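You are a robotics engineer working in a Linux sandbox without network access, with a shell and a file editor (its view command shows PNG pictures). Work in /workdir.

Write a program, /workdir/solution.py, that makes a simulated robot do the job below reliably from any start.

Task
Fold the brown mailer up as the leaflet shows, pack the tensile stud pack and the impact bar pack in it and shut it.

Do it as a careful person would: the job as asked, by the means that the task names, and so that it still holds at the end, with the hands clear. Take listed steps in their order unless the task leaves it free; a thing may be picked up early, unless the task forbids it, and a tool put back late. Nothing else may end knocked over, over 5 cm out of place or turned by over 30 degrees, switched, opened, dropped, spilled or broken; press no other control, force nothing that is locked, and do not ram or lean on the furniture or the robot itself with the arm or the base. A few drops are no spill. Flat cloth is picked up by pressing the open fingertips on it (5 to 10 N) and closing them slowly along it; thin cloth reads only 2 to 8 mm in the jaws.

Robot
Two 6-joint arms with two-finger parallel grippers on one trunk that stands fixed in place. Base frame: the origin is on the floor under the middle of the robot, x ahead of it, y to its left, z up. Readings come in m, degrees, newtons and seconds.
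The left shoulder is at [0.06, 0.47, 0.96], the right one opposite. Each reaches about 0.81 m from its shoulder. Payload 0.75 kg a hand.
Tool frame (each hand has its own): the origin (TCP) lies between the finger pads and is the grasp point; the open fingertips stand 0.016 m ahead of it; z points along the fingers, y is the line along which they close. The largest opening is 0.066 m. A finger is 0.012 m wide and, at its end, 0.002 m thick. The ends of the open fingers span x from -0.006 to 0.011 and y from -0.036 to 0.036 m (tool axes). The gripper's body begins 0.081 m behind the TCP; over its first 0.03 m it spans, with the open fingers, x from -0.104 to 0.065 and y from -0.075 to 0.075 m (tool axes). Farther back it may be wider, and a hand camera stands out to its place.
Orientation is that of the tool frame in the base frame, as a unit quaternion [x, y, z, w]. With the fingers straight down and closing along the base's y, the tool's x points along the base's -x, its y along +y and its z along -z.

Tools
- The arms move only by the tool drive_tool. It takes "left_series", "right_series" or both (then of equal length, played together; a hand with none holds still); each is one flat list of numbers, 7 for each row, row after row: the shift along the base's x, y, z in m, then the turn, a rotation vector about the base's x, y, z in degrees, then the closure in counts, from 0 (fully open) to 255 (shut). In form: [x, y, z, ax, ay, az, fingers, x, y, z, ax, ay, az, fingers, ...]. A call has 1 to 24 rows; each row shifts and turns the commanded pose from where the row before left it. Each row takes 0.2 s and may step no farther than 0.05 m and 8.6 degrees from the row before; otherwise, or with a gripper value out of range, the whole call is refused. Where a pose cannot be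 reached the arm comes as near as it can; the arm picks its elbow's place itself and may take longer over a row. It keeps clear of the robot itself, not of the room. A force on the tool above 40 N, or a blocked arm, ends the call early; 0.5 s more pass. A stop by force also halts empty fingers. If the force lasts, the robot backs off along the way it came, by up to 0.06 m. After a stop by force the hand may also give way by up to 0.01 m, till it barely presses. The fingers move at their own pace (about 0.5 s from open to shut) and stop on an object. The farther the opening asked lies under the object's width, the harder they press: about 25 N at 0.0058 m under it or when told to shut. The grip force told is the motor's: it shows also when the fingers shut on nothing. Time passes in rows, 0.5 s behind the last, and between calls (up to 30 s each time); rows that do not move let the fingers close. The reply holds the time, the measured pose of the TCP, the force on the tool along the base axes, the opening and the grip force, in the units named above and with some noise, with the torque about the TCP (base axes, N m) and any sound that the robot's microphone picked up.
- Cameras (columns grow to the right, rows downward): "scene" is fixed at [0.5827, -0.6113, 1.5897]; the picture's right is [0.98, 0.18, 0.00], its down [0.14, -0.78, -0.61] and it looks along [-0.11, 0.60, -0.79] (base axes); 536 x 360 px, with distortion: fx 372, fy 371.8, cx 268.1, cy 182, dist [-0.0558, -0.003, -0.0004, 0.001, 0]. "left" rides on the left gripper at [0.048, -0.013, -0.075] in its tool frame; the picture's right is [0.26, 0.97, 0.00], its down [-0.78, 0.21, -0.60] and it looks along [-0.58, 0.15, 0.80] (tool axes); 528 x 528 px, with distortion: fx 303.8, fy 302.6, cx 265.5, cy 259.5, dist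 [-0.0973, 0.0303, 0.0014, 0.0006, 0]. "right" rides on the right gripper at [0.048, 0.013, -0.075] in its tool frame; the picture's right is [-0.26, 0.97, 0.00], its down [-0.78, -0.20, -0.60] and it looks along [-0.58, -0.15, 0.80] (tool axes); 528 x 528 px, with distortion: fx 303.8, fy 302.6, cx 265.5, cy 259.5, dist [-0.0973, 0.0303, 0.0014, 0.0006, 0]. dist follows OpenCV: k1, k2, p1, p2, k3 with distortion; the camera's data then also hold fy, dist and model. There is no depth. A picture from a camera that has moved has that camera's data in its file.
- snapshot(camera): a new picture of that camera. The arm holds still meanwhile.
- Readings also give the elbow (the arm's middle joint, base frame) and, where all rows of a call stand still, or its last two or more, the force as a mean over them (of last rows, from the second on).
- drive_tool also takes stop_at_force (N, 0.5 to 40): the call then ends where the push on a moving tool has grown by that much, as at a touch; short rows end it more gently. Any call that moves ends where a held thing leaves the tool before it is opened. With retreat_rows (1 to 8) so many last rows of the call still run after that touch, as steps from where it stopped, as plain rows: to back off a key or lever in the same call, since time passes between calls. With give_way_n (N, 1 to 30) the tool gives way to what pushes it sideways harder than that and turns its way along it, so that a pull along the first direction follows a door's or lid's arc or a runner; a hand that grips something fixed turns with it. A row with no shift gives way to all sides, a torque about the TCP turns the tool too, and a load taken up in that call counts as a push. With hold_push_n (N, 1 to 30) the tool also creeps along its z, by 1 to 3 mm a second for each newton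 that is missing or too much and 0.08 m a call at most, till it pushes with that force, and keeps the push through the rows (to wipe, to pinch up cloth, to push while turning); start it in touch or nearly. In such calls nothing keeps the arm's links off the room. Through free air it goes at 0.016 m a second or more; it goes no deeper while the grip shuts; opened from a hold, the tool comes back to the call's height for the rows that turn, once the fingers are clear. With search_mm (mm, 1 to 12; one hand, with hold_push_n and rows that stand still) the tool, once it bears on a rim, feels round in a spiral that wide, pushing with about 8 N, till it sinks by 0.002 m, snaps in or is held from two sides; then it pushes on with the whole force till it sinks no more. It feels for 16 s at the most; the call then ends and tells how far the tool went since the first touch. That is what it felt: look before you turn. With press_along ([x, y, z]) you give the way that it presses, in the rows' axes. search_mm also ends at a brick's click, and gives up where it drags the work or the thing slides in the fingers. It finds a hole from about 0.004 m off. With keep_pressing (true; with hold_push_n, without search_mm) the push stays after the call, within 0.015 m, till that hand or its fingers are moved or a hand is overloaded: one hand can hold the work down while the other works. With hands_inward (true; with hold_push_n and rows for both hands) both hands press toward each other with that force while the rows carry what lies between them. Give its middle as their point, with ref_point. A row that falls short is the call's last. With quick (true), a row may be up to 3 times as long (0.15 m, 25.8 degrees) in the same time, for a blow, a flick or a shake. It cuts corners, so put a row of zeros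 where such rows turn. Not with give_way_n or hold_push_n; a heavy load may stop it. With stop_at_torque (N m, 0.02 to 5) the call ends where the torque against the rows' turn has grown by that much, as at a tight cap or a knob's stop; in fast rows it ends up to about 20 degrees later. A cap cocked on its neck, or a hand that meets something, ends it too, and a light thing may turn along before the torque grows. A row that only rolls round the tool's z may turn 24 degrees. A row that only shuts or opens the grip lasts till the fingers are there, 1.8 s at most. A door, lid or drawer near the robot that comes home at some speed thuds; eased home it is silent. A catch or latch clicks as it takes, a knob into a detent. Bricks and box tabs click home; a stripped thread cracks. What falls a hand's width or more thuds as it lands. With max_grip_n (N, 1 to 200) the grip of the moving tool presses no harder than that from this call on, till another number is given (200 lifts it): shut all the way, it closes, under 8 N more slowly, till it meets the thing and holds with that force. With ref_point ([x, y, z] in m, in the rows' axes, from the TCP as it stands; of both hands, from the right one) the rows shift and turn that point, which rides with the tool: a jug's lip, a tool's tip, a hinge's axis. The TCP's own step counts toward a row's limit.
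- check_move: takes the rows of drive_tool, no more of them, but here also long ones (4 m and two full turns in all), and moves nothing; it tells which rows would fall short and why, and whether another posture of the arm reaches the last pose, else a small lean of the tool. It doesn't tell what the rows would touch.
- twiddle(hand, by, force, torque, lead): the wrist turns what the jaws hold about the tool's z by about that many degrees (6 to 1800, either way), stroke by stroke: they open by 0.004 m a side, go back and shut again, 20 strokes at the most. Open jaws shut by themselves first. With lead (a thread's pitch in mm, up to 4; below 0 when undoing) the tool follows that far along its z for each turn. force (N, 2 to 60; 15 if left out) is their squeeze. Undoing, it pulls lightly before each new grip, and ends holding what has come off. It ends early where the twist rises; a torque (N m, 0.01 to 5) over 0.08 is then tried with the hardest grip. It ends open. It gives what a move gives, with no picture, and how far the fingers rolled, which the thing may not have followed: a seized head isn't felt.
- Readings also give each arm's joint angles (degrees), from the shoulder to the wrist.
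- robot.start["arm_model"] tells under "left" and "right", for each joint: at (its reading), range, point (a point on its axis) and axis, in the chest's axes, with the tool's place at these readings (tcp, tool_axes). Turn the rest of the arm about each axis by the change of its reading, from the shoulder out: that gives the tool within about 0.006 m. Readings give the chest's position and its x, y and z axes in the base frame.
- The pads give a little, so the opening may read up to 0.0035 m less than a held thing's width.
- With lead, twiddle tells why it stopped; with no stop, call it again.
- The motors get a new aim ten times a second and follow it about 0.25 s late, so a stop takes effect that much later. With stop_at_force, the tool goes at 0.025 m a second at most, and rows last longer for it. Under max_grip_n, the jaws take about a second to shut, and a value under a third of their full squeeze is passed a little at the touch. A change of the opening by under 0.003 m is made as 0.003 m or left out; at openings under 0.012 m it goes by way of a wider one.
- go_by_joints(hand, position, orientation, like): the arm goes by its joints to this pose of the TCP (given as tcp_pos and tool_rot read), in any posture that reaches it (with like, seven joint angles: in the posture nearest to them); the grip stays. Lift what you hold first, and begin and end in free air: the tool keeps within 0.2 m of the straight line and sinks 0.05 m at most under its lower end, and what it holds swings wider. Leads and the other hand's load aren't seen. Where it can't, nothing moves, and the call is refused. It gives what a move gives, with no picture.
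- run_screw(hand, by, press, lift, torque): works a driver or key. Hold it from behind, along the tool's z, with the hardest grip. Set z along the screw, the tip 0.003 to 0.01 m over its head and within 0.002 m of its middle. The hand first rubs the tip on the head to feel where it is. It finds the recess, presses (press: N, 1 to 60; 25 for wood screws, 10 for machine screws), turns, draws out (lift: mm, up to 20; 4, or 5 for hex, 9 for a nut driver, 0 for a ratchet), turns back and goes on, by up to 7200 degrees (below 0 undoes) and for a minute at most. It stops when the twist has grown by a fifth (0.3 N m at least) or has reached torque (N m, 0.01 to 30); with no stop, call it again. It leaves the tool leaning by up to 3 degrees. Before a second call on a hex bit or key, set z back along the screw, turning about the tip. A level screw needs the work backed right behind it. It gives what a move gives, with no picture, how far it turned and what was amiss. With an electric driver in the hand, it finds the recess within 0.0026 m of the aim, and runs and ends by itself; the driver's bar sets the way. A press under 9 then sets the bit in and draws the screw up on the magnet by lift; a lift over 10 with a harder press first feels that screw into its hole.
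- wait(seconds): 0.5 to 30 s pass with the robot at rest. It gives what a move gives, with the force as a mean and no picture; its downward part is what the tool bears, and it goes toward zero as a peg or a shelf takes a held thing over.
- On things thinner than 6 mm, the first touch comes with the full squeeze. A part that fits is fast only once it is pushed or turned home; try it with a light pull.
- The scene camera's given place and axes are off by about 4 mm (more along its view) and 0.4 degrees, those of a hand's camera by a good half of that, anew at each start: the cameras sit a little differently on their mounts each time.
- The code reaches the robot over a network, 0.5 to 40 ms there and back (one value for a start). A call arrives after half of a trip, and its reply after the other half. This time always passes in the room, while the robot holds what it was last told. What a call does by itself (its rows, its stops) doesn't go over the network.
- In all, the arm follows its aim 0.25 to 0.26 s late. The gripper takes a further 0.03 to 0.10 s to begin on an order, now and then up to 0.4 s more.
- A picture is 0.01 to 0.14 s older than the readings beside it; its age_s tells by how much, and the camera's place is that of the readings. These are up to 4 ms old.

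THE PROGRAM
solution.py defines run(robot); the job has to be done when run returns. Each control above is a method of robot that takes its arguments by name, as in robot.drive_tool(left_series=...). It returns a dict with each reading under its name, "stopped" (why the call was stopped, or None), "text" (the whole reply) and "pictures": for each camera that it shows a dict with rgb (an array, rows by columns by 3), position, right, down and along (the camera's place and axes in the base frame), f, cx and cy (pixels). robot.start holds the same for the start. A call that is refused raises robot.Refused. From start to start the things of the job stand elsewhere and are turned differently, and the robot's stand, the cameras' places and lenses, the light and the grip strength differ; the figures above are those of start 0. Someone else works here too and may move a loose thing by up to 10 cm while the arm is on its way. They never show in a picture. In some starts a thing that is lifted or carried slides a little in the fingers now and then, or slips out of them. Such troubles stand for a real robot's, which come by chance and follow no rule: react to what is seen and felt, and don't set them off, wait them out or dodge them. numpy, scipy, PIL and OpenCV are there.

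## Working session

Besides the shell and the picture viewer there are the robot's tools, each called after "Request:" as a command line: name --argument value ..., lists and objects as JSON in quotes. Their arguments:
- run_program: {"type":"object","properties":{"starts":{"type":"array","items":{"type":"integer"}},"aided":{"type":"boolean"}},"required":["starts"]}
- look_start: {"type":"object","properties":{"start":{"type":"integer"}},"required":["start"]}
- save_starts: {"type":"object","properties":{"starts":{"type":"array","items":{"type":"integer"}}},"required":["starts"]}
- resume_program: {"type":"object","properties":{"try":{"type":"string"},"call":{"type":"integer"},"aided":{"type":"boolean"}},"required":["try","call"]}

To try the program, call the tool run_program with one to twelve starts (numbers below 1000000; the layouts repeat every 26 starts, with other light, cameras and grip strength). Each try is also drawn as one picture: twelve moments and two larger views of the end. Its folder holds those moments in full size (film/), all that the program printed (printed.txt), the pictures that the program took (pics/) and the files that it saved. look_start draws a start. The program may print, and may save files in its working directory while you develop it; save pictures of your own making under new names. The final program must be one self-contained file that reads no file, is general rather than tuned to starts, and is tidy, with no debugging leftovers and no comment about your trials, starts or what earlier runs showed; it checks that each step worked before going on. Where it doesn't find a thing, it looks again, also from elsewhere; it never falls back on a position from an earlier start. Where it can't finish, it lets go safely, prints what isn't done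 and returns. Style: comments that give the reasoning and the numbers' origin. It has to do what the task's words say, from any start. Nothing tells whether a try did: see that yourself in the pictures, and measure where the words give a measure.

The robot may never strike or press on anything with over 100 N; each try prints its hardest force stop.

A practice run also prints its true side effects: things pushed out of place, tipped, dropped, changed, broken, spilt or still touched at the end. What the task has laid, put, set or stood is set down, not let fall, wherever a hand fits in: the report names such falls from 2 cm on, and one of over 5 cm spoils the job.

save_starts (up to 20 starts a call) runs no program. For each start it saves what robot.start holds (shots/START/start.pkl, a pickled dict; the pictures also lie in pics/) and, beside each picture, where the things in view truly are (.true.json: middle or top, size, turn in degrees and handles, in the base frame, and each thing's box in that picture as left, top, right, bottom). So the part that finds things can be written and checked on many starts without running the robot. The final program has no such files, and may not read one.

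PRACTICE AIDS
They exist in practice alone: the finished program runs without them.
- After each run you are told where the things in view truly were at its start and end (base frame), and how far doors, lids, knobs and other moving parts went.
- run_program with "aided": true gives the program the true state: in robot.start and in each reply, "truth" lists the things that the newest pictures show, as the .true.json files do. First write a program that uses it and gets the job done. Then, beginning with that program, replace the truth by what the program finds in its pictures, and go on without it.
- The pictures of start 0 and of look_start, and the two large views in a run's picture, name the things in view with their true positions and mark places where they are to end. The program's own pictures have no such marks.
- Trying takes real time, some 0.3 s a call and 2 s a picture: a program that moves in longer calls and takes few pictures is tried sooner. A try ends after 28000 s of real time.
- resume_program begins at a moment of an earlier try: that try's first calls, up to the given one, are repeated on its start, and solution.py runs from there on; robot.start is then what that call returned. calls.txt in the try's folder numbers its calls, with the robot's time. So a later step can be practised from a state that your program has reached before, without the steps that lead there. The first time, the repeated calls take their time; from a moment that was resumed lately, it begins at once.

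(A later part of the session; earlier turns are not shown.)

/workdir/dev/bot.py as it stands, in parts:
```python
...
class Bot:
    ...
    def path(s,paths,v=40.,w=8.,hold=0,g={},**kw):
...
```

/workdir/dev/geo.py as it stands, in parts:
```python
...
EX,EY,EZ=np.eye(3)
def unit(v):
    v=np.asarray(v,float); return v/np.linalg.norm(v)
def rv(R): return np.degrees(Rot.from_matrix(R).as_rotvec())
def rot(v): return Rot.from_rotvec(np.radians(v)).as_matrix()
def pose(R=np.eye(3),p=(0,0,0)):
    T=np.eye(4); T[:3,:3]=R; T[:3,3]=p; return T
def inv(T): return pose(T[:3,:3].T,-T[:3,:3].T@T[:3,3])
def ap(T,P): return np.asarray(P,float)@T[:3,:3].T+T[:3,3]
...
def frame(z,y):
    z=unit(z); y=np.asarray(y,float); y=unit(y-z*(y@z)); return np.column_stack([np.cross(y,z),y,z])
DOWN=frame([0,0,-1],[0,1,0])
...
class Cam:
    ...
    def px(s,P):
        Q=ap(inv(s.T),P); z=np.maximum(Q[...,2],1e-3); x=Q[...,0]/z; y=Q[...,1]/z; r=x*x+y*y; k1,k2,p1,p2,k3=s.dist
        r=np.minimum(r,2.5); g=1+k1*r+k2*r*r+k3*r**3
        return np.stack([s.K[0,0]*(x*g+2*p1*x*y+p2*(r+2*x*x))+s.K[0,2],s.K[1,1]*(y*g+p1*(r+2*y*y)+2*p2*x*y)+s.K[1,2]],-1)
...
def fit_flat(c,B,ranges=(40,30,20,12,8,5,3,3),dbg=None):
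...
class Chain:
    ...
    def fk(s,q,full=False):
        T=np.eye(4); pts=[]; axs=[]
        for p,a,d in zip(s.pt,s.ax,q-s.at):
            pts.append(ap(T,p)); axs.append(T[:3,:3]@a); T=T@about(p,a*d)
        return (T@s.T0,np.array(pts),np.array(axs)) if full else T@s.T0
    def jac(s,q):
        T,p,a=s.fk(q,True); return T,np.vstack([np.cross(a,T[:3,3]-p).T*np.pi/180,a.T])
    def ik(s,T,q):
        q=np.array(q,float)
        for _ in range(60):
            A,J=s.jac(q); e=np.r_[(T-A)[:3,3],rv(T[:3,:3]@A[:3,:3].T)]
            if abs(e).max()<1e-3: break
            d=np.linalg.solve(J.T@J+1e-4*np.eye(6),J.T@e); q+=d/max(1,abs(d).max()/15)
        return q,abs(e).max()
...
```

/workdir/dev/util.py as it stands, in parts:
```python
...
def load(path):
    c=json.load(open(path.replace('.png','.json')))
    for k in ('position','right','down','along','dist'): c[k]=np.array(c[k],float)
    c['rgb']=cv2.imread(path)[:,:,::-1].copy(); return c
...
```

View /workdir/view/a.png

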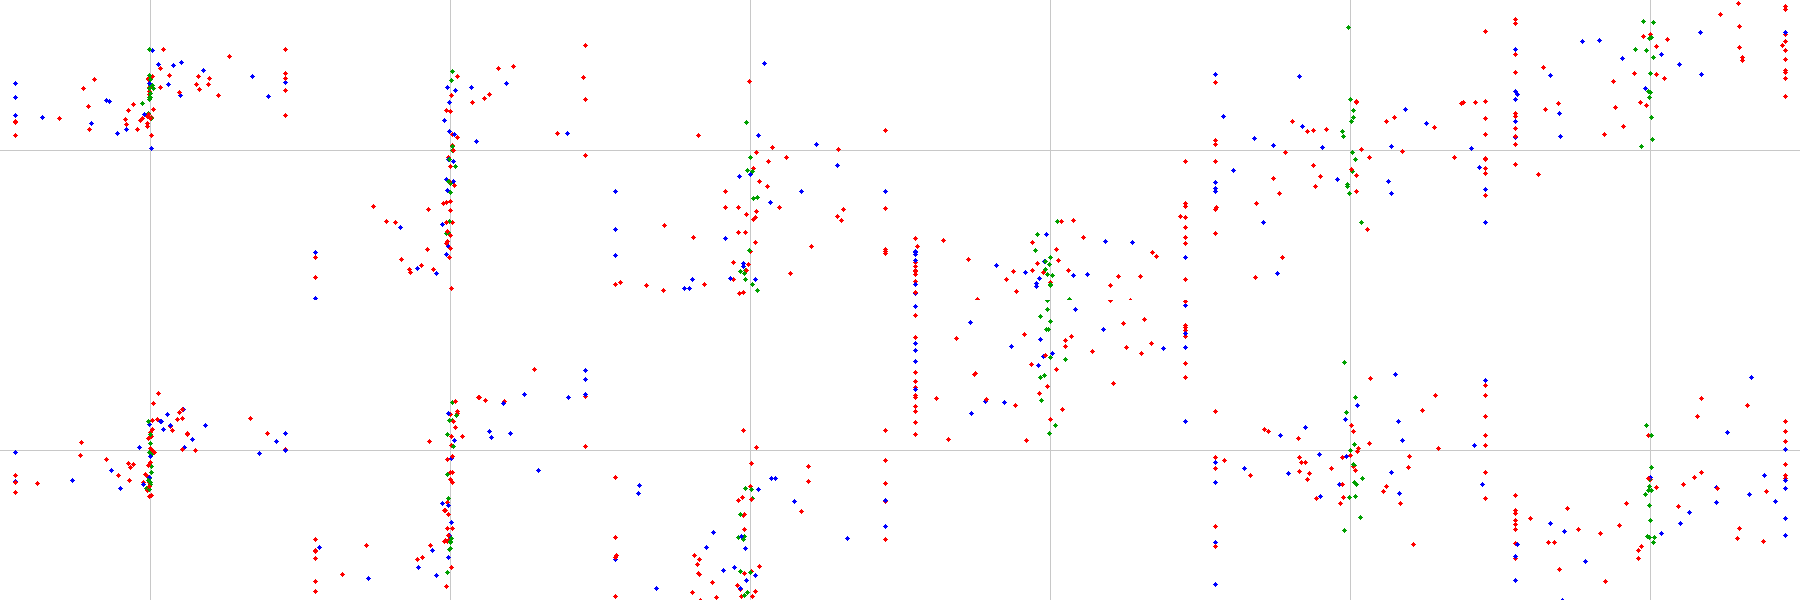

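```bash
cd /workdir; cat > dev/id2.py <<'E'
import sys; sys.path.insert(0,'/workdir/dev')
from geo import *
am,log=pickle.load(open('runs/005_start4/log.pkl','rb'))
h='left'; ch=Chain(am[h]); prev=None
for k,(q,qq,r,hold) in enumerate(log[:34]):
    T=pose(Rot.from_quat(r[h+'_tool_rot']).as_matrix(),np.array(r[h+'_tcp_pos'])*1000)
    qr=np.array(r[h+'_joint angles'])[[0,1,3,4,5,6]]; q2,_=ch.ik(T,qr); J=ch.jac(q2)[1]
    tau=J[:3].T@np.array(r[h+'_contact_force'])*57.3/1000+J[3:].T@np.array(r[h+'_ft_torque'])
    print(k,hold,'dcmd',(qq[h]-q[h]).round(1),'e',(qq[h]-q2).round(2),'tau',tau.round(1))
E
python3 dev/id2.py
```

```text
0 0 dcmd [  0.8  -2.1  -2.3 -29.3  14.4  18.3] e [ 0.7  -0.86 -1.02 -1.33  0.51  1.16] tau [ 0.2  2.3  0.8  0.2 -0.5 -0.1]
1 9 dcmd [0. 0. 0. 0. 0. 0.] e [ 0.62 -0.83 -1.   -1.    0.51  1.12] tau [ 0.4  1.7  0.1  0.2 -0.8 -0.1]
2 0 dcmd [-0.7 -0.7  1.5  6.9 -2.  -8.2] e [ 0.21 -1.    0.03 -0.94 -0.02  0.33] tau [ 0.8  0.4 -3.3  0.  -2.8  0.1]
3 2 dcmd [-0.5  0.6  1.5 -0.6 -2.8 -3.9] e [ 0.21 -0.29  0.05 -1.29 -0.2   0.36] tau [-0.  -1.2 -2.3 -0.1 -1.2  0.1]
4 0 dcmd [-0.   0.6 -0.9  1.3 -0.6  3.1] e [ 0.32  0.39 -0.93 -1.36  0.18  1.47] tau [-0.2  0.9  2.7 -0.   1.8 -0.1]
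5 0 dcmd [-7.2  5.5  5.9 -2.5 -4.8 13.2] e [ 0.28  1.04 -1.03 -0.96  0.75  1.41] tau [ 0.5 -2.1 -1.5 -0.1 -0.2 -0.1]
6 2 dcmd [  2.9  -1.3  -1.8   5.6   0.9 -12. ] e [ 0.54 -0.32 -1.39 -1.07  0.4   0.58] tau [-0.5  2.4  2.   0.   0.4  0.1]
7 9 dcmd [0. 0. 0. 0. 0. 0.] e [ 0.52 -0.34 -1.3  -1.07  0.33  0.58] tau [-0.2  1.8  0.8  0.  -0.1  0.1]
8 0 dcmd [ 0.   0.  -0.4 -0.3 -1.3  2.7] e [ 0.56 -0.31 -1.44 -1.13  0.28  1.24] tau [-0.6  1.6  1.3 -0.2  0.4 -0.1]
9 0 dcmd [ 0.  -0.3 -0.9  1.9  0.8 -2.8] e [ 0.58 -0.61 -1.35 -1.27  0.28  0.82] tau [-0.1  2.7  1.6  0.1  0.1  0.1]
10 2 dcmd [  1.4  -4.4  -5.5   1.6 -15.7 -11.1] e [ 0.79 -1.02 -0.79 -1.72 -0.32  1.  ] tau [0.1 2.4 2.2 0.1 0.8 0.1]
11 0 dcmd [  3.6  -1.1   2.8  -0.4   3.8 -11.6] e [ 0.76 -1.19  0.   -2.14 -0.24  1.31] tau [-0.2  0.2 -3.3  0.  -2.6  0.2]
12 0 dcmd [-0.4  0.2 -0.1  2.4  1.4 -0.3] e [ 0.32 -0.91 -0.31 -1.5  -0.01  1.14] tau [ 0.1  0.  -3.1  0.  -2.4  0. ]
13 9 dcmd [0. 0. 0. 0. 0. 0.] e [ 0.37 -0.83 -0.47 -1.67  0.13  1.28] tau [ 0.7  0.3 -2.8  0.2 -2.3  0.1]
14 2 dcmd [ 0.7 -0.2  0.4  0.5  2.6  1. ] e [ 0.85 -0.97 -0.52 -1.64 -0.18  1.7 ] tau [-0.3  0.8 -0.8 -0.1 -1.  -0.1]
15 0 dcmd [-6.6  4.7 -5.1 29.4 -0.1 25.4] e [ 0.15  0.73 -1.34 -0.68  0.2   1.43] tau [ 0.1 -0.8  0.5 -0.2  0.8 -0.2]
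16 0 dcmd [ 1.9  0.7  2.6 -4.5 -3.2 -8.2] e [ 0.55  0.56 -0.67 -1.24  0.06  0.36] tau [-0.1 -1.8 -1.6  0.5 -0.5  0.2]
17 2 dcmd [ 0.7 -0.1 -0.5 -0.5  0.9 -2.2] e [ 0.54  0.48 -1.29 -1.23  0.03  0.14] tau [ 0.7  0.8  2.9 -0.   1.8  0.2]
18 0 dcmd [ 0.7 -0.7 -0.4 -0.8  0.2  2.8] e [ 0.58 -0.35 -1.3  -1.21  0.01  1.35] tau [ 0.1  1.1  1.  -0.3  0.4 -0.2]
19 9 dcmd [0. 0. 0. 0. 0. 0.] e [ 0.57 -0.31 -1.35 -1.26  0.19  1.27] tau [-0.   1.6  1.9 -0.5  0.8 -0.2]
20 0 dcmd [  1.1  -3.9   5.3  16.5   5.3 -21.9] e [ 0.61 -1.07 -0.58 -0.78  0.32  0.22] tau [-2.   0.6 -2.9  0.1 -2.7  0.1]
21 2 dcmd [  2.4   1.   -4.1 -15.6  -0.9  11.8] e [ 0.74 -0.12 -1.05 -1.43 -0.3   1.15] tau [ 0.4  1.4  3.2 -0.4  1.9 -0.1]
22 0 dcmd [-0.6  0.7  1.1 -2.9  2.4  1.8] e [ 0.14  0.54 -0.58 -1.32  0.22  0.9 ] tau [ 0.5 -1.4 -0.9  0.2 -0.1 -0.1]
23 0 dcmd [ 0.5 -0.2 -0.3  3.6  2.   2.1] e [ 0.71  0.13 -0.57 -0.66 -0.08  1.02] tau [ 0.  -0.8 -0.  -0.2  0.3 -0.2]
24 2 dcmd [ -6.8   2.7   1.3  -6.1   4.5 -13.3] e [ 0.53  0.17 -0.42 -1.34 -0.39  0.51] tau [ 0.  -1.  -0.   0.2  0.4  0.2]
25 9 dcmd [0. 0. 0. 0. 0. 0.] e [ 0.53  0.19 -0.49 -1.35 -0.34  0.53] tau [ 0.2 -0.9  0.1  0.2  0.4  0.1]
26 0 dcmd [-0.3 -1.2 -1.6 -7.1  3.6  8.5] e [ 0.34 -0.98 -0.87 -1.2  -0.08  1.15] tau [ 0.   2.1  1.4 -0.1  0.2 -0.1]
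27 0 dcmd [ 0.3 -0.6 -0.2 -1.9 -2.5 -1.5] e [ 0.71 -1.19 -0.83 -1.5  -0.54  0.23] tau [-0.1  2.3  0.7  0.1 -0.4  0.1]
28 2 dcmd [ 0.9 -0.4  1.2  1.1 -2.1  2.1] e [ 0.87 -1.23  0.14 -1.24 -0.72  1.18] tau [-0.6 -0.1 -3.3 -0.2 -2.5 -0.1]
29 0 dcmd [-0.4  2.2  2.1 32.8 -7.7 21.5] e [ 0.41  0.48 -1.01 -0.11  0.68  0.72] tau [-0.4 -1.5 -1.9  0.2 -0.7 -0.2]
30 0 dcmd [  3.7   0.4   0.7 -11.5   4.8   3.8] e [ 0.35  0.74 -1.23 -1.12  1.18  0.99] tau [-0.4 -1.3 -1.3  0.2 -0.5 -0.1]
31 9 dcmd [0. 0. 0. 0. 0. 0.] e [ 0.32  0.7  -1.41 -0.85  1.23  0.92] tau [-0.2 -1.6 -1.5  0.3 -0.5 -0. ]
32 2 dcmd [ 0.3  0.  -0.5 -3.5 -1.6 -5.2] e [ 0.64  0.6  -1.88 -1.05  0.73  0.29] tau [ 0.8  0.5  2.8 -0.1  2.   0.2]
33 0 dcmd [ 0.2 -0.7  0.7 -2.2 -0.1  0.1] e [ 0.63 -0.16 -1.14 -0.9   0.49  0.45] tau [-0.4  0.7 -0.1 -0.1 -0.4 -0. ]
```

```bash
cd /workdir; python3 - <<'E'
import sys; sys.path.insert(0,'/workdir/dev'); sys.path.insert(0,'/workdir')
from geo import *; from mont import mont
start,shots=pickle.load(open('runs/004_start0/shots.pkl','rb'))
out=[]
for h in('left','right'):
    A=np.array([r['pictures'][h]['rgb'] for hh,r in shots if hh==h]).astype(np.float32)
    m=np.percentile(A.mean(3),80,axis=0); m=np.clip(m*1.4,0,255).astype(np.uint8)
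    HE=inv(pose(Rot.from_quat(start[h+'_tool_rot']).as_matrix(),np.array(start[h+'_tcp_pos'])*1000))@Cam(start['pictures'][h]).T0
    c=Cam(start['pictures'][h]); c.T=HE
    if h=='left': print(HE)
    k=1.8; v=cv2.cvtColor(cv2.resize(m,None,fx=k,fy=k,interpolation=cv2.INTER_CUBIC),cv2.COLOR_GRAY2BGR)
    for y in(-33,33):
        for z in (16,0,-20,-40,-55):
            P=np.array([[x,y,z] for x in np.arange(-30,31,2.)]); u=(c.px(P)+.5)*k
            for q,p in zip(u,P): cv2.circle(v,(int(q[0]),int(q[1])),2 if p[0]%10==0 else 1,(0,0,255) if p[0]==0 else (0,255,0),-1)
    out.append(v)
cv2.imwrite('view/a.png',np.hstack(out))
E
```

```text
[[  0.26  -0.77  -0.58  48.4 ]
 [  0.97   0.21   0.15 -11.99]
 [  0.    -0.6    0.8  -74.93]
 [  0.     0.     0.     1.  ]]
```

View /workdir/view/a.png

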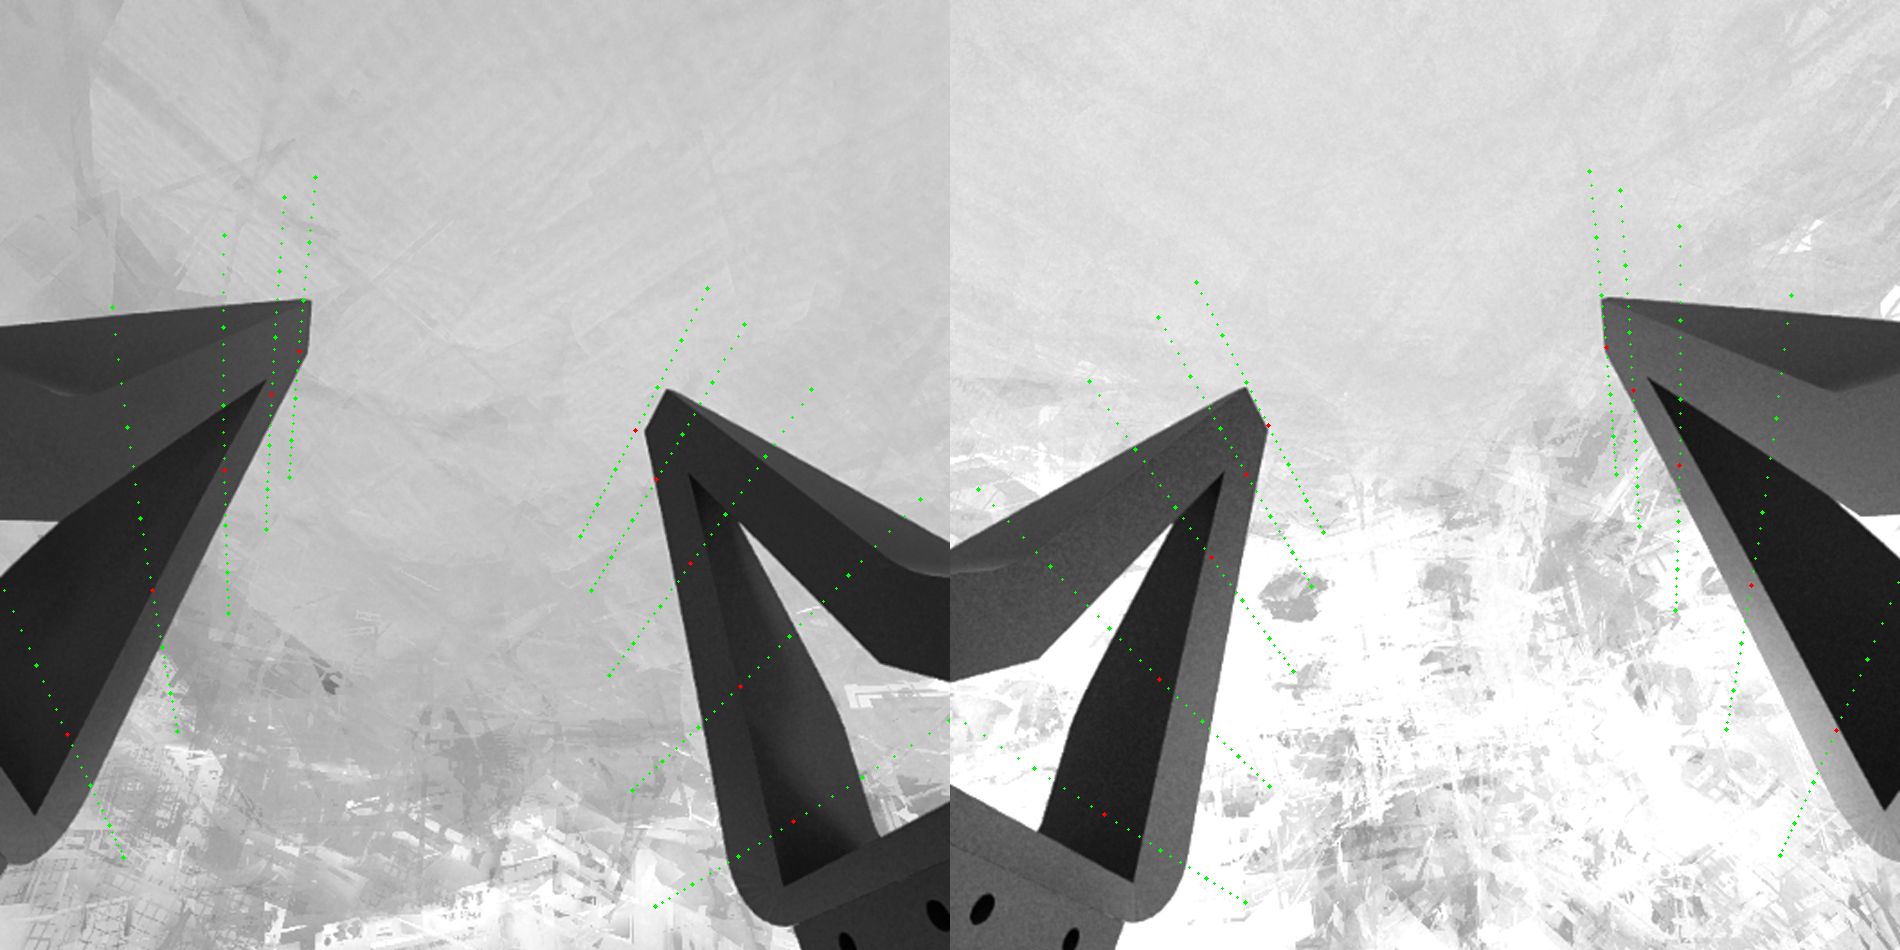

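```bash
cd /workdir
cat > dev/bot.py <<'E'
HANDS=('left','right'); JI=[0,1,3,4,5,6]
SHORT={'front wall':'front','back wall':'back','lid':'lid','tuck flap':'tuck'}
for s_,k_ in(('left','L'),('right','R')):
    SHORT.update({s_+' front ear':'fear'+k_,s_+' back ear':'bear'+k_,s_+' outer wall':'outer'+k_,s_+' wall top':'top'+k_,s_+' inner wall':'inner'+k_,s_+' lid wing':'wing'+k_})
TIP=np.array([4.5,0,16.]); DELTA=np.array([.2,.85,.55,.25,.15,.4])
SH={'left':np.array([60,470,960.]),'right':np.array([60,-470,960.])}
LOGF=open('log.txt','w')
def log(*a): print(*a,file=LOGF,flush=True)
def interp(A,B,u): return pose(rot(rv(B[:3,:3]@A[:3,:3].T)*u)@A[:3,:3],A[:3,3]+u*(B-A)[:3,3])
def at(p,z,y,tip=TIP):
    R=frame(z,y); return pose(R,np.asarray(p,float)-R@tip)
def dirn(az,el):
    a,e=np.radians([az,el]); return np.array([np.cos(a)*np.cos(e),np.sin(a)*np.cos(e),-np.sin(e)])
def hor(az): return dirn(az,0)
class Arm:
    def __init__(s,h,st):
        s.h=h; s.ch=Chain(st['arm_model'][h]); s.off=np.zeros(6); s.bias=np.zeros(6); s.s=np.zeros(6); s.read(st)
        s.cmd=s.Tr.copy(); s.qd=s.q.copy(); s.qc=s.q.copy(); s.g=0; s.HE=inv(s.Tr)@Cam(st['pictures'][h]).T0; s.he=np.eye(4)
    def read(s,r):
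        h=s.h; s.Tr=pose(Rot.from_quat(r[h+'_tool_rot']).as_matrix(),np.array(r[h+'_tcp_pos'])*1000)
        q=np.array(r[h+'_joint angles'])[JI]; A,J=s.ch.jac(q); W=np.array([10,10,10,15,15,15.])
        e=np.r_[(s.Tr-A)[:3,3],rv(s.Tr[:3,:3]@A[:3,:3].T)]*W; J=J*W[:,None]
        s.q=q+np.linalg.solve(J.T@J+900*np.eye(6),J.T@e); s.F=np.array(r[h+'_contact_force']); s.w=r[h+'_grip_width']*1000
    @property
    def T(s): return s.ch.fk(s.q+s.off)
    @property
    def goal(s): return s.ch.fk(s.qd+s.off)
    def row(s,T):
        q,e=s.ch.ik(T,s.qd+s.off); q=q-s.off
        if e>.5 or (q<s.ch.lim[:,0]+2).any() or (q>s.ch.lim[:,1]-2).any(): raise RuntimeError(f'{s.h} unreachable {T[:3,3]} {q} {e}')
        s.s=np.clip(s.s+(q-s.qd)/.08,-1,1); s.qd=q; return s.send()
    def send(s):
        s.qc=s.qd+s.bias+DELTA*s.s; C=s.ch.fk(s.qc); r=[*((C-s.cmd)[:3,3]/1000),*rv(C[:3,:3]@s.cmd[:3,:3].T),s.g]; s.cmd=C; return r
class Bot:
    def __init__(s,robot,state=None):
        s.r=robot; s.truth={}; s.ang={}; s.shots=[]; s.hist=[]; s.n=0; s.states={}
        if state: s.A,s.n,s.truth,s.ang,s.B0=state
        else: s.A={h:Arm(h,robot.start) for h in HANDS}
        s.L,s.R=s.A['left'],s.A['right']; s.take(robot.start,0)
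    def take(s,r,n=1):
        s.n+=n
        if 'left_tcp_pos' in r:
            for a in s.A.values(): a.read(r)
        s.fresh=[]
        for t in r.get('truth',[]):
            s.truth[t['name']]=t; k=SHORT.get(t['name'][13:])
            if k: s.ang[k]=t['now']; s.fresh.append(k)
        if 'sound' in r['text'] or 'click' in r['text']: log('SOUND',s.n,[l for l in r['text'].split('\n') if 'sound' in l or 'click' in l])
        return r
    def mark(s,name):
        s.states[name]=pickle.dumps(([dict(vars(a),ch=vars(a.ch)) for a in s.A.values()],s.n,s.truth,s.ang,s.B0)); pickle.dump(s.states,open('states.pkl','wb')); log('MARK',name,'call',s.n)
    @staticmethod
    def restore(robot,run,name):
        D,*rest=pickle.loads(pickle.load(open(f'/workdir/runs/{run}/states.pkl','rb'))[name]); A={}
        for d in D:
            a=Arm.__new__(Arm); vars(a).update(d); a.ch=Chain.__new__(Chain); vars(a.ch).update(d['ch']); A[a.h]=a
        return Bot(robot,(A,*rest))
    def B(s):
        m=s.truth['brown mailer']; c=np.array(m['centre'])*1000+[0,0,.4]; return pose(rot([0,0,m['yaw']]),c)
    def snap(s,c):
        r=s.take(s.r.snapshot(camera=c)); cam=Cam(r['pictures'][c])
        if c in s.A: a=s.A[c]; cam.q=a.q.copy(); cam.T=a.T@a.he@a.HE
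        return cam
    def drive(s,rows,**kw):
        n=len(next(iter(rows.values())))
        for i in range(0,n,24):
            r=s.take(s.r.drive_tool(**{h+'_series':[float(x) for row in rr[i:i+24] for x in row] for h,rr in rows.items()},**kw))
            if r['stopped']: log('STOP',s.n,r['stopped']); print('STOP',r['stopped']); break
        for h in rows: a=s.A[h]; s.hist.append((s.n,h,a.qc.copy(),a.qd.copy(),a.q.copy(),a.s.copy()))
        return r
    def go(s,left=None,right=None,v=150.,w=30.,hold=0,g={},free=True,**kw):
        P={h:(T if isinstance(T,list) else [T]) for h,T in(('left',left),('right',right)) if T is not None}
        m=max(len(p) for p in P.values()); P={h:p+[p[-1]]*(m-len(p)) for h,p in P.items()}; rows={h:[] for h in P}
        for h in P: s.A[h].g=g.get(h,s.A[h].g)
        for k in range(m):
            S={h:s.A[h].goal for h in P}
            n=max(1,*[int(np.ceil(max(np.linalg.norm((P[h][k]-S[h])[:3,3])/v,np.linalg.norm(rv(P[h][k][:3,:3]@S[h][:3,:3].T))/w)*5-1e-6)) for h in P])
            for h in P: rows[h]+=[s.A[h].row(interp(S[h],P[h][k],(i+1)/n)) for i in range(n)]
        for h in P: rows[h]+=[[0]*6+[s.A[h].g]]*hold
        r=s.drive(rows,**kw)
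        if free:
            for h in P: a=s.A[h]; a.bias+=np.clip(.5*(a.qd-a.q)*(abs(a.s)>.99),-.4,.4)
        return r
    def settle(s,*hands,tol=1.2,n=4):
        for _ in range(n):
            rows={}
            for h in hands:
                a=s.A[h]
                if np.linalg.norm(ap(a.T,TIP)-ap(a.goal,TIP))<tol: continue
                e=a.qd-a.q; big=abs(e)>[.05,.07,.08,.2,.2,.4]; same=np.sign(e)==np.sign(a.s)
                a.bias+=np.where(big&same,e*.8,0); a.s=np.where(big,np.sign(e),a.s); rows[h]=[a.send(),[0]*6+[a.g]]
            if not rows: break
            s.drive(rows)
    def grip(s,h,g,n=3,**kw):
        s.A[h].g=g; return s.drive({h:[[0]*6+[g]]*n},**kw)
    def tip(s,h,tip=TIP): return ap(inv(s.B0)@s.A[h].T,tip)
    def say(s,tag,*names,hands=HANDS):
        m=s.truth['brown mailer']; d=ap(inv(s.B0),np.array(m['centre'])*1000)
        log(s.n,tag,*[f'{h[0]} tip {s.tip(h).round(1)} err {(s.tip(h)-ap(inv(s.B0)@s.A[h].goal,TIP)).round(1)} F {(s.B0[:3,:3].T@s.A[h].F).round(0)}' for h in hands],'box',d.round(0),m['yaw'],m['tilt'],*[f"{n}={s.ang.get(n)}{'' if n in s.fresh else '?'}" for n in names])
    def calibrate(s,h,views):
        a=s.A[h]; B=s.B0; D=[]
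        for T in views:
            s.go(**{h:T},hold=3); c=s.snap(h); n,e,(P,ng,tg,ee,_)=fit_flat(c,B); k=abs(ee)<1.2
            log('cal',h,n,round(e,2),a.q.round(0))
            if n>60 and e<.45: D.append((c,P[k],ng[k],tg[k]))
            def res(x):
                o=[]
                for c,P,n,t in D:
                    c.T=a.ch.fk(c.q+x[:6])@pose(rot(x[9:12]),x[6:9])@a.HE; o.append(np.einsum('ij,ij->i',c.px(P)-t,n))
                return np.r_[np.concatenate(o)/3,x[:6]/[1,1,1,3,3,3],x[6:9]/1.5,x[9:12]/.2]
            if D:
                r=least_squares(res,np.zeros(12)); a.off=r.x[:6]; a.he=pose(rot(r.x[9:]),r.x[6:9]); log('  ',r.x,'rms',(3*r.fun[:-12].std()).round(2))
def calib_views(b,h):
    B=b.B0; out=[]
    for pb,tilt,lean,roll in ([((20,10,200),0,0,0),((40,0,130),-10,20,40),((20,-30,130),15,-20,-30),((-20,40,110),25,5,-70)] if h=='left' else [((0,-30,200),10,0,0),((0,-70,130),30,20,50),((30,-60,130),30,-20,-50),((0,-30,130),35,5,80)]):
        p=ap(B,pb); d=unit((p-SH[h])*[1,1,0]); side=np.cross(EZ,d)
        out.append(pose(rot(-side*tilt+d*lean)@frame(-EZ,side)@rot([0,0,roll]),p))
    return out
PARK={'left':pose(DOWN,[330,300,1020]),'right':pose(DOWN,[330,-300,1020])}
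def begin(robot):
    b=Bot(robot); b.B0=b.B(); b.go(**PARK)
    for h in HANDS: b.calibrate(h,calib_views(b,h)); b.go(**{h:PARK[h]})
    b.snap('scene'); b.mark('cal'); return b
E
cat > dev/e4.py <<'E'
def run(robot):
    b=begin(robot); B=b.B0
    Lp=lambda z:B@at([-20,10,z],dirn(-60,70),hor(30))
    b.go(left=Lp(60),g={'left':255}); b.go(left=Lp(10),v=60); b.settle('left'); b.say('above',hands=['left'])
    for z in (4,0,-5,-10,-15): b.go(left=Lp(z),v=30,free=False); b.say('press',hands=['left'])
    Rp=lambda y,z:B@at([40,y,z],dirn(90,50),dirn(90,-40))
    b.go(right=Rp(-130,80),g={'right':255}); b.go(right=Rp(-128,10),v=60); b.settle('right'); b.say('above',hands=['right'])
    for z in (4,0,-3): b.go(right=Rp(-128,z),v=30,free=False); b.say('down',hands=['right'])
    b.snap('right'); b.snap('scene'); b.mark('ready')
    for y in (-124,-121,-118,-115): b.go(right=Rp(y,-1),v=30,free=False); b.say('push','front',hands=['right'])
    for a in (5,10,20,30,45):
        r=54; b.go(right=Rp(-61.5-r*np.cos(np.radians(a)),r*np.sin(np.radians(a))),v=30,free=False); b.say(f'arc{a}','front',hands=['right'])
    b.snap('right'); b.snap('scene'); b.say('seen','front')
    b.go(right=Rp(-140,50),v=30); b.say('left go','front'); b.snap('scene'); b.say('seen','front')
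E
cat > b.sh <<'E'
cat /workdir/dev/geo.py /workdir/dev/bot.py /workdir/dev/$1.py > /workdir/solution.py
E
sh b.sh e4
```

```text
(no output)
```

Request:
run_program --starts '[4]' --aided true

```text
start 4: the program crashed; ended at 7 s after 3 calls; force stops 0; side effects: none; picture: runs/006_start4/film.png
truly, at the start (base frame, m): brown mailer middle [0.371, 0.027, 0.741], turned -53.0 degrees; tensile stud pack middle [0.647, -0.148, 0.756], turned -17.0 degrees; brown mailer inside top [0.375, 0.029, 0.743], turned -53.0 degrees; impact bar pack middle [0.62, -0.24, 0.756], turned -17.0 degrees; brown mailer left outer wall middle [0.294, 0.129, 0.741], turned to 0.0 degrees (shut 90.0, open 0.0); brown mailer left wall top middle [0.274, 0.155, 0.741], turned to 0.0 degrees (shut 90.0, open 0.0); brown mailer left front ear middle [0.226, 0.07, 0.741], turned to -0.0 degrees (shut 90.0, open 0.0); brown mailer left inner wall middle [0.255, 0.181, 0.741], turned to 0.0 degrees (shut 90.0, open 0.0); brown mailer left back ear middle [0.369, 0.179, 0.741], turned to 0.0 degrees (shut 90.0, open 0.0); brown mailer front wall middle [0.299, -0.028, 0.741], turned to 0.0 degrees (shut 90.0, open 0.0); brown mailer back wall middle [0.444, 0.082, 0.741], turned to -0.0 degrees (shut 90.0, open 0.0); brown mailer left lid wing middle [0.451, 0.223, 0.741], turned to 0.0 degrees (shut 90.0, open 0.0); brown mailer lid middle [0.515, 0.136, 0.741], turned to -0.0 degrees (shut 90.0, open 0.0); brown mailer right outer wall middle [0.449, -0.075, 0.741], turned to 0.0 degrees (shut 90.0, open 0.0); brown mailer right front ear middle [0.374, -0.125, 0.741], turned to -0.0 degrees (shut 90.0, open 0.0); brown mailer right back ear middle [0.517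, -0.016, 0.741], turned to 0.0 degrees (shut 90.0, open 0.0)
truly, at the end (base frame, m): brown mailer middle [0.371, 0.027, 0.741], turned -53.0 degrees; tensile stud pack middle [0.647, -0.148, 0.756], turned -17.0 degrees; brown mailer inside top [0.375, 0.029, 0.743], turned -53.0 degrees; impact bar pack middle [0.62, -0.24, 0.756], turned -17.0 degrees; brown mailer back wall middle [0.444, 0.082, 0.741], turned to -0.0 degrees (shut 90.0, open 0.0); brown mailer front wall middle [0.299, -0.028, 0.741], turned to 0.0 degrees (shut 90.0, open 0.0); brown mailer right outer wall middle [0.449, -0.075, 0.741], turned to 0.0 degrees (shut 90.0, open 0.0); brown mailer right back ear middle [0.517, -0.016, 0.741], turned to 0.0 degrees (shut 90.0, open 0.0); brown mailer left outer wall middle [0.294, 0.129, 0.741], turned to 0.0 degrees (shut 90.0, open 0.0); brown mailer right wall top middle [0.469, -0.101, 0.741], turned to 0.0 degrees (shut 90.0, open 0.0); brown mailer right front ear middle [0.374, -0.125, 0.741], turned to -0.0 degrees (shut 90.0, open 0.0); brown mailer left back ear middle [0.369, 0.179, 0.741], turned to 0.0 degrees (shut 90.0, open 0.0); brown mailer lid middle [0.515, 0.136, 0.741], turned to -0.0 degrees (shut 90.0, open 0.0); brown mailer left front ear middle [0.226, 0.07, 0.741], turned to -0.0 degrees (shut 90.0, open 0.0); brown mailer left wall top middle [0.274, 0.155, 0.741], turned to 0.0 degrees (shut 90.0, open 0.0); brown mailer right inner wall middle [0.488, -0.127, 0.741], turned to 0.0 degrees (shut 90.0, open 0.0)
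truly, parts that move: brown mailer left outer wall turns from 90 (shut) to 0 (open) degrees: 0 at the start, 0 to 0 on the way, 0 at the end; brown mailer left wall top turns from 90 (shut) to 0 (open) degrees: 0 at the start, 0 to 0 on the way, 0 at the end; brown mailer left front ear turns from 90 (shut) to 0 (open) degrees: -0 at the start, -0 to -0 on the way, -0 at the end; brown mailer left inner wall turns from 90 (shut) to 0 (open) degrees: 0 at the start, 0 to 0 on the way, 0 at the end; brown mailer left back ear turns from 90 (shut) to 0 (open) degrees: 0 at the start, 0 to 0 on the way, 0 at the end; brown mailer front wall turns from 90 (shut) to 0 (open) degrees: 0 at the start, 0 to 0 on the way, 0 at the end; brown mailer back wall turns from 90 (shut) to 0 (open) degrees: -0 at the start, -0 to -0 on the way, -0 at the end; brown mailer left lid wing turns from 90 (shut) to 0 (open) degrees: 0 at the start, 0 to 0 on the way, 0 at the end
Traceback (most recent call last):
  File "solution.py", line 252, in run
    b=begin(robot); B=b.B0
  File "solution.py", line 249, in begin
    for h in HANDS: b.calibrate(h,calib_views(b,h)); b.go(**{h:PARK[h]})
                    ~~~~~~~~~~~^^^^^^^^^^^^^^^^^^^^
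  File "solution.py", line 230, in calibrate
    s.go(**{h:T},hold=3); c=s.snap(h); n,e,(P,ng,tg,ee,_)=fit_flat(c,B); k=abs(ee)<1.2
    ~~~~^^^^^^^^^^^^^^^^
  File "solution.py", line 205, in go
    for h in P: rows[h]+=[s.A[h].row(interp(S[h],P[h][k],(i+1)/n)) for i in range(n)]
                          ~~~~~~~~~~^^^^^^^^^^^^^^^^^^^^^^^^^^^^^^
  File "solution.py", line 157, in row
    if e>.5 or (q<s.ch.lim[:,0]+2).any() or (q>s.ch.lim[:,1]-2).any(): raise RuntimeError(f'{s.h} unreachable {T[:3,3]} {q} {e}')
                                                                       ^^^^^^^^^^^^^^^^^^^^^^^^^^^^^^^^^^^^^^^^^^^^^^^^^^^^^^^^^^
RuntimeError: left unreachable [393.22  12.81 911.97] [ 57.91  63.99  13.16  -9.73 108.7  -17.54] 6.768119036306128
```

```bash
cd /workdir; cat $(ls -td runs/*/ | head -1)log.txt
```

```text
cal left 101 0.37 [54. 49. 38.  1. 95. -0.]
   [-1.92 -0.33  0.14  3.49  2.12  1.6   0.35  0.4  -0.04  0.04 -0.01 -0.01] rms 0.51
```

```bash
cd /workdir; python3 - <<'E'
s=open('dev/bot.py').read()
s=s.replace("""        out.append(pose(rot(-side*tilt+d*lean)@frame(-EZ,side)@rot([0,0,roll]),p))
""","""        for t in range(tilt,70,5):
            T=pose(rot(-side*t+d*lean)@frame(-EZ,side)@rot([0,0,roll]),p); q,e=b.A[h].ch.ik(T,[50,30,70,0,60,0])
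            if e<.1 and q[2]>40: break
        out.append(T)
""")
open('dev/bot.py','w').write(s)
E
cat > dev/dry.py <<'E'
# kinematic dry run of solution.py: python3 dev/dry.py START
import sys,pickle,json,os,runpy,numpy as np
from scipy.spatial.transform import Rotation as Rot
st=pickle.load(open(f'/workdir/shots/{sys.argv[1]}/start.pkl','rb')); T={}
for c in('scene','left','right'):
    for t in json.load(open(f'/workdir/shots/{sys.argv[1]}/pics/000_{c}.true.json'))['things']: T[t['name']]=t
st['truth']=list(T.values()); os.makedirs('/tmp/dry',exist_ok=True); os.chdir('/tmp/dry')
import importlib.util
spec=importlib.util.spec_from_file_location('sol','/workdir/solution.py'); G=importlib.util.module_from_spec(spec); spec.loader.exec_module(G)
def calibrate(s,h,views):
    for T in views: s.go(**{h:T})
G.Bot.calibrate=calibrate; G.Arm.read0=G.Arm.read
def read(s,r):
    if hasattr(s,'qd'): s.q=s.qd.copy(); rng.setdefault(s.h,[]).append(s.q)
    else: s.read0(r)
G.Arm.read=read; rng={}
class Robot:
    start=st
    def drive_tool(s,**kw):
        for k,v in kw.items():
            if k.endswith('series'):
                v=np.array(v).reshape(-1,7); assert np.linalg.norm(v[:,:3],axis=1).max()<=.05 and np.linalg.norm(v[:,3:6],axis=1).max()<=8.6,v
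        return st
    def snapshot(s,camera): return st
G.run(Robot())
for h,q in rng.items(): print(h,'min',np.min(q,0).round(),'max',np.max(q,0).round())
E
sh b.sh e4; python3 dev/dry.py 4
```

```text
Traceback (most recent call last):
  File "/workdir/dev/dry.py", line 25, in <module>
    G.run(Robot())
    ~~~~~^^^^^^^^^
  File "/workdir/solution.py", line 260, in run
    b.go(right=Rp(-130,80),g={'right':255}); b.go(right=Rp(-128,10),v=60); b.settle('right'); b.say('above',hands=['right'])
    ~~~~^^^^^^^^^^^^^^^^^^^^^^^^^^^^^^^^^^^
  File "/workdir/solution.py", line 205, in go
    for h in P: rows[h]+=[s.A[h].row(interp(S[h],P[h][k],(i+1)/n)) for i in range(n)]
                          ~~~~~~~~~~^^^^^^^^^^^^^^^^^^^^^^^^^^^^^^
  File "/workdir/solution.py", line 157, in row
    if e>.5 or (q<s.ch.lim[:,0]+2).any() or (q>s.ch.lim[:,1]-2).any(): raise RuntimeError(f'{s.h} unreachable {T[:3,3]} {q} {e}')
                                                                       ^^^^^^^^^^^^^^^^^^^^^^^^^^^^^^^^^^^^^^^^^^^^^^^^^^^^^^^^^^
RuntimeError: right unreachable [ 289.77 -111.79  850.6 ] [ 63.93  12.15 127.87 -67.9   15.34 174.5 ] 4.876508417519502e-07
```

```bash
cd /workdir; sed -i 's/dirn(90,50),dirn(90,-40)/dirn(90,65),-dirn(90,-25)/' dev/e4.py; sh b.sh e4; python3 dev/dry.py 4
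```

```text
left min [ 32.  -7.  47. -21.  31. -84.] max [ 62.  51. 106.  26.  96.  80.]
right min [-50.  -7.  59. -47.  16. -50.] max [ 66.  36. 118.  44.  82.  65.]
```

Request:
run_program --starts '[4]' --aided true

```text
start 4: the program ran to its end; ended at 77 s after 56 calls; force stops 0; side effects: sp mailer is still touched; picture: runs/007_start4/film.png
truly, at the start (base frame, m): brown mailer middle [0.371, 0.027, 0.741], turned -53.0 degrees; tensile stud pack middle [0.647, -0.148, 0.756], turned -17.0 degrees; brown mailer inside top [0.375, 0.029, 0.743], turned -53.0 degrees; impact bar pack middle [0.62, -0.24, 0.756], turned -17.0 degrees; brown mailer left outer wall middle [0.294, 0.129, 0.741], turned to 0.0 degrees (shut 90.0, open 0.0); brown mailer left wall top middle [0.274, 0.155, 0.741], turned to 0.0 degrees (shut 90.0, open 0.0); brown mailer left front ear middle [0.226, 0.07, 0.741], turned to -0.0 degrees (shut 90.0, open 0.0); brown mailer left inner wall middle [0.255, 0.181, 0.741], turned to 0.0 degrees (shut 90.0, open 0.0); brown mailer left back ear middle [0.369, 0.179, 0.741], turned to 0.0 degrees (shut 90.0, open 0.0); brown mailer front wall middle [0.299, -0.028, 0.741], turned to 0.0 degrees (shut 90.0, open 0.0); brown mailer back wall middle [0.444, 0.082, 0.741], turned to -0.0 degrees (shut 90.0, open 0.0); brown mailer left lid wing middle [0.451, 0.223, 0.741], turned to 0.0 degrees (shut 90.0, open 0.0); brown mailer lid middle [0.515, 0.136, 0.741], turned to -0.0 degrees (shut 90.0, open 0.0); brown mailer right outer wall middle [0.449, -0.075, 0.741], turned to 0.0 degrees (shut 90.0, open 0.0); brown mailer right front ear middle [0.374, -0.125, 0.741], turned to -0.0 degrees (shut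 90.0, open 0.0); brown mailer right back ear middle [0.517, -0.016, 0.741], turned to 0.0 degrees (shut 90.0, open 0.0)
truly, at the end (base frame, m): brown mailer middle [0.379, 0.017, 0.741], turned -52.0 degrees; tensile stud pack middle [0.647, -0.148, 0.756], turned -17.0 degrees; brown mailer inside top [0.382, 0.02, 0.743], turned -52.0 degrees; impact bar pack middle [0.62, -0.24, 0.756], turned -17.0 degrees; brown mailer back wall middle [0.451, 0.073, 0.742], turned to 0.0 degrees (shut 90.0, open 0.0); brown mailer front wall middle [0.307, -0.038, 0.742], turned to 0.0 degrees (shut 90.0, open 0.0); brown mailer left outer wall middle [0.301, 0.119, 0.742], turned to 0.0 degrees (shut 90.0, open 0.0); brown mailer left back ear middle [0.375, 0.169, 0.742], turned to 0.0 degrees (shut 90.0, open 0.0); brown mailer right front ear middle [0.382, -0.134, 0.742], turned to 0.0 degrees (shut 90.0, open 0.0); brown mailer left wall top middle [0.281, 0.145, 0.742], turned to -0.0 degrees (shut 90.0, open 0.0); brown mailer left front ear middle [0.233, 0.06, 0.742], turned to 0.0 degrees (shut 90.0, open 0.0); brown mailer right outer wall middle [0.457, -0.084, 0.741], turned to 0.0 degrees (shut 90.0, open 0.0); brown mailer right back ear middle [0.524, -0.025, 0.742], turned to 0.0 degrees (shut 90.0, open 0.0); brown mailer lid middle [0.522, 0.127, 0.742], turned to -0.0 degrees (shut 90.0, open 0.0); brown mailer left inner wall middle [0.261, 0.171, 0.742], turned to -0.0 degrees (shut 90.0, open 0.0); brown mailer right wall top middle [0.477, -0.11, 0.742], turned to 0.0 degrees (shut 90.0, open 0.0)
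truly, parts that move: brown mailer left outer wall turns from 90 (shut) to 0 (open) degrees: 0 at the start, 0 to 0 on the way, 0 at the end; brown mailer left wall top turns from 90 (shut) to 0 (open) degrees: 0 at the start, 0 to 0 on the way, -0 at the end; brown mailer left front ear turns from 90 (shut) to 0 (open) degrees: -0 at the start, -0 to -0 on the way, 0 at the end; brown mailer left inner wall turns from 90 (shut) to 0 (open) degrees: 0 at the start, 0 to 0 on the way, -0 at the end; brown mailer left back ear turns from 90 (shut) to 0 (open) degrees: 0 at the start, 0 to 0 on the way, 0 at the end; brown mailer front wall turns from 90 (shut) to 0 (open) degrees: 0 at the start, 0 to 0 on the way, 0 at the end; brown mailer back wall turns from 90 (shut) to 0 (open) degrees: -0 at the start, -0 to -0 on the way, 0 at the end; brown mailer left lid wing turns from 90 (shut) to 0 (open) degrees: 0 at the start, 0 to 0 on the way, 0 at the end
```

```bash
cd /workdir; cat $(ls -td runs/*/ | head -1)log.txt
```

```text
cal left 95 0.31 [54. 43. 49.  1. 85. -0.]
   [-1.75 -0.31  0.15  3.36  2.05  1.86  0.25  0.37 -0.09  0.04 -0.01 -0.01] rms 0.46
cal left 92 0.31 [ 63.  53.  46. -23.  79. -33.]
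   [-1.76 -0.25 -0.09  3.61  2.18  1.87  0.6   2.03  0.39  0.   -0.04 -0.01] rms 0.54
cal left 86 0.26 [52. 39. 73. 22. 56. 10.]
   [-1.69 -0.18 -0.18  3.51  2.25  1.94  0.79  2.23  0.43  0.05 -0.07 -0.01] rms 0.52
cal left 106 0.19 [ 55.  27.  99. -16.  28.  79.]
   [-1.73 -0.06 -0.49  3.58  2.55  1.95 -0.81  2.2   0.85 -0.    0.16 -0.01] rms 0.84
cal right 116 0.3 [59. 36. 60. -0. 74. -0.]
   [-1.12 -0.19 -0.22  1.97  2.57  0.24 -0.26 -0.27 -0.17 -0.03  0.03  0.  ] rms 0.48
cal right 95 0.4 [ 53.  25. 100.  39.  33.  12.]
   [-1.24 -0.19 -0.26  2.15  2.63  0.1  -0.42 -0.3  -0.29 -0.    0.06  0.  ] rms 0.52
cal right 111 0.3 [ 67.  25. 101. -46.  31.  -9.]
   [-1.29 -0.24 -0.09  2.    2.44  0.06  0.37  0.5  -0.11 -0.2  -0.01  0.  ] rms 0.7
cal right 92 0.28 [58. 28. 94. 10. 23. 70.]
   [-1.28  0.07 -0.37  2.07  2.26  0.02  1.87  0.73 -1.38 -0.03  0.15  0.  ] rms 0.74
MARK cal call 21
27 above l tip [-19.4  10.3  10.1] err [0.6 0.3 0.1] F [ 2. -1.  3.] box [1. 0. 1.] -53.0 0
28 press l tip [-18.1  10.3   4.8] err [1.9 0.3 0.8] F [-0. -0.  3.] box [1. 0. 1.] -53.0 0
29 press l tip [-18.5  10.4   3.1] err [1.5 0.4 3.1] F [-12.  -2.   8.] box [ 1.  0. -0.] -53.0 0
30 press l tip [-15.1  10.4   3. ] err [4.9 0.4 8. ] F [-12.  -0.  14.] box [ 5. -0. -0.] -53.0 0
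31 press l tip [-11.2  10.7   2.9] err [ 8.8  0.7 12.9] F [-13.  -1.  15.] box [ 9. -0. -0.] -53.0 0
32 press l tip [-10.   10.5   2.9] err [10.   0.5 17.9] F [-13.   1.  20.] box [10. -0. -0.] -53.0 0
38 above r tip [  44.3 -134.3   20.3] err [ 4.3 -6.3 10.3] F [ 2. -0.  4.] box [11.  0. -0.] -52.0 0
39 down r tip [  44.3 -134.4   20.2] err [ 4.3 -6.4 16.2] F [ 1. -0.  3.] box [11.  0. -0.] -52.0 0
40 down r tip [  44.3 -134.4   20.1] err [ 4.3 -6.4 20.1] F [ 1. -1.  3.] box [11.  0. -0.] -52.0 0
41 down r tip [  44.4 -134.5   20. ] err [ 4.4 -6.5 23. ] F [ 1. -1.  3.] box [11.  0. -0.] -52.0 0
MARK ready call 43
44 push r tip [  48.4 -133.7   19.6] err [ 8.4 -9.7 20.6] F [ 4. -7.  3.] box [11.  0. -0.] -52.0 0 front=0.0
45 push r tip [  49.3 -130.1   19.8] err [ 9.3 -9.1 20.8] F [ 3. -7.  5.] box [11.  0. -0.] -52.0 0 front=0.0
46 push r tip [  48.5 -126.4   19.1] err [ 8.5 -8.4 20.1] F [ 3. -7.  3.] box [11.  0. -0.] -52.0 0 front=0.0
47 push r tip [  49.3 -123.9   19.2] err [ 9.3 -8.9 20.2] F [ 3. -7.  2.] box [11.  0. -0.] -52.0 0 front=0.0
48 arc5 r tip [  50.  -122.9   27.7] err [10.  -7.6 23. ] F [-2.  3. -7.] box [11.  0. -0.] -52.0 0 front=0.0
49 arc10 r tip [  49.1 -120.8   33.2] err [ 9.1 -6.1 23.8] F [-0. -1. -5.] box [11.  0. -0.] -52.0 0 front=0.0
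50 arc20 r tip [  48.3 -113.6   44.5] err [ 8.3 -1.4 26. ] F [-1. -1. -6.] box [11.  0. -0.] -52.0 0 front=0.0
51 arc30 r tip [  49.6 -108.    53.4] err [ 9.6  0.2 26.4] F [ 0. -0. -6.] box [12.  1. -0.] -52.0 0 front=0.0
52 arc45 r tip [ 51.3 -97.5  64.5] err [11.3  2.2 26.3] F [ 1. -0. -7.] box [13.  0. -0.] -52.0 0 front=0.0
54 seen l tip [-7.5 10.8  2.8] err [12.5  0.8 17.8] F [-7. -0. 17.] r tip [ 51.3 -97.5  64.5] err [11.3  2.2 26.3] F [ 1. -0. -7.] box [13.  0. -0.] -52.0 0 front=0.0
55 left go l tip [-7.5 10.8  2.8] err [12.5  0.8 17.8] F [-8. -0. 18.] r tip [  47.9 -136.7   81.5] err [ 7.9  3.3 31.5] F [-3.  8. -5.] box [13.  0. -0.] -52.0 0 front=0.0
56 seen l tip [-7.5 10.8  2.8] err [12.5  0.8 17.8] F [-8. -0. 18.] r tip [  47.9 -136.7   81.5] err [ 7.9  3.3 31.5] F [-3.  8. -5.] box [13.  0. -0.] -52.0 0 front=0.0
```

```bash
cd /workdir; python3 - <<'E'
s=open('dev/bot.py').read()
s=s.replace("""        if 'sound' in r['text'] or 'click' in r['text']: log('SOUND',s.n,[l for l in r['text'].split('\\n') if 'sound' in l or 'click' in l])
""","""        odd=[l for l in r['text'].split('\\n') if not any(k in l for k in('time:','_tcp_pos','_tool_rot','_contact_force','_mean force','_ft_torque','_grip_','_joint angles','_elbow','joints allow','chest ','taken'))]
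        if odd and n: log('  ODD',s.n,odd)
""")
open('dev/bot.py','w').write(s)
E
cat > dev/e5.py <<'E'
def run(robot):
    b=Bot.restore(robot,'007_start4','cal'); B=b.B0
    Lp=lambda z:B@at([-20,10,z],dirn(-60,70),hor(30))
    b.go(left=Lp(60),g={'left':255}); b.go(left=Lp(10),v=60); b.settle('left'); b.say('above',hands=['left'])
    Rp=lambda y,z:B@at([40,y,z],dirn(90,65),-dirn(90,-25))
    b.go(right=Rp(-130,80),g={'right':255}); b.say('',hands=['right']); b.go(right=Rp(-128,10),v=60); b.say('',hands=['right']);b.snap('scene'); b.snap('right')
E
sh b.sh e5
```

```text
(no output)
```

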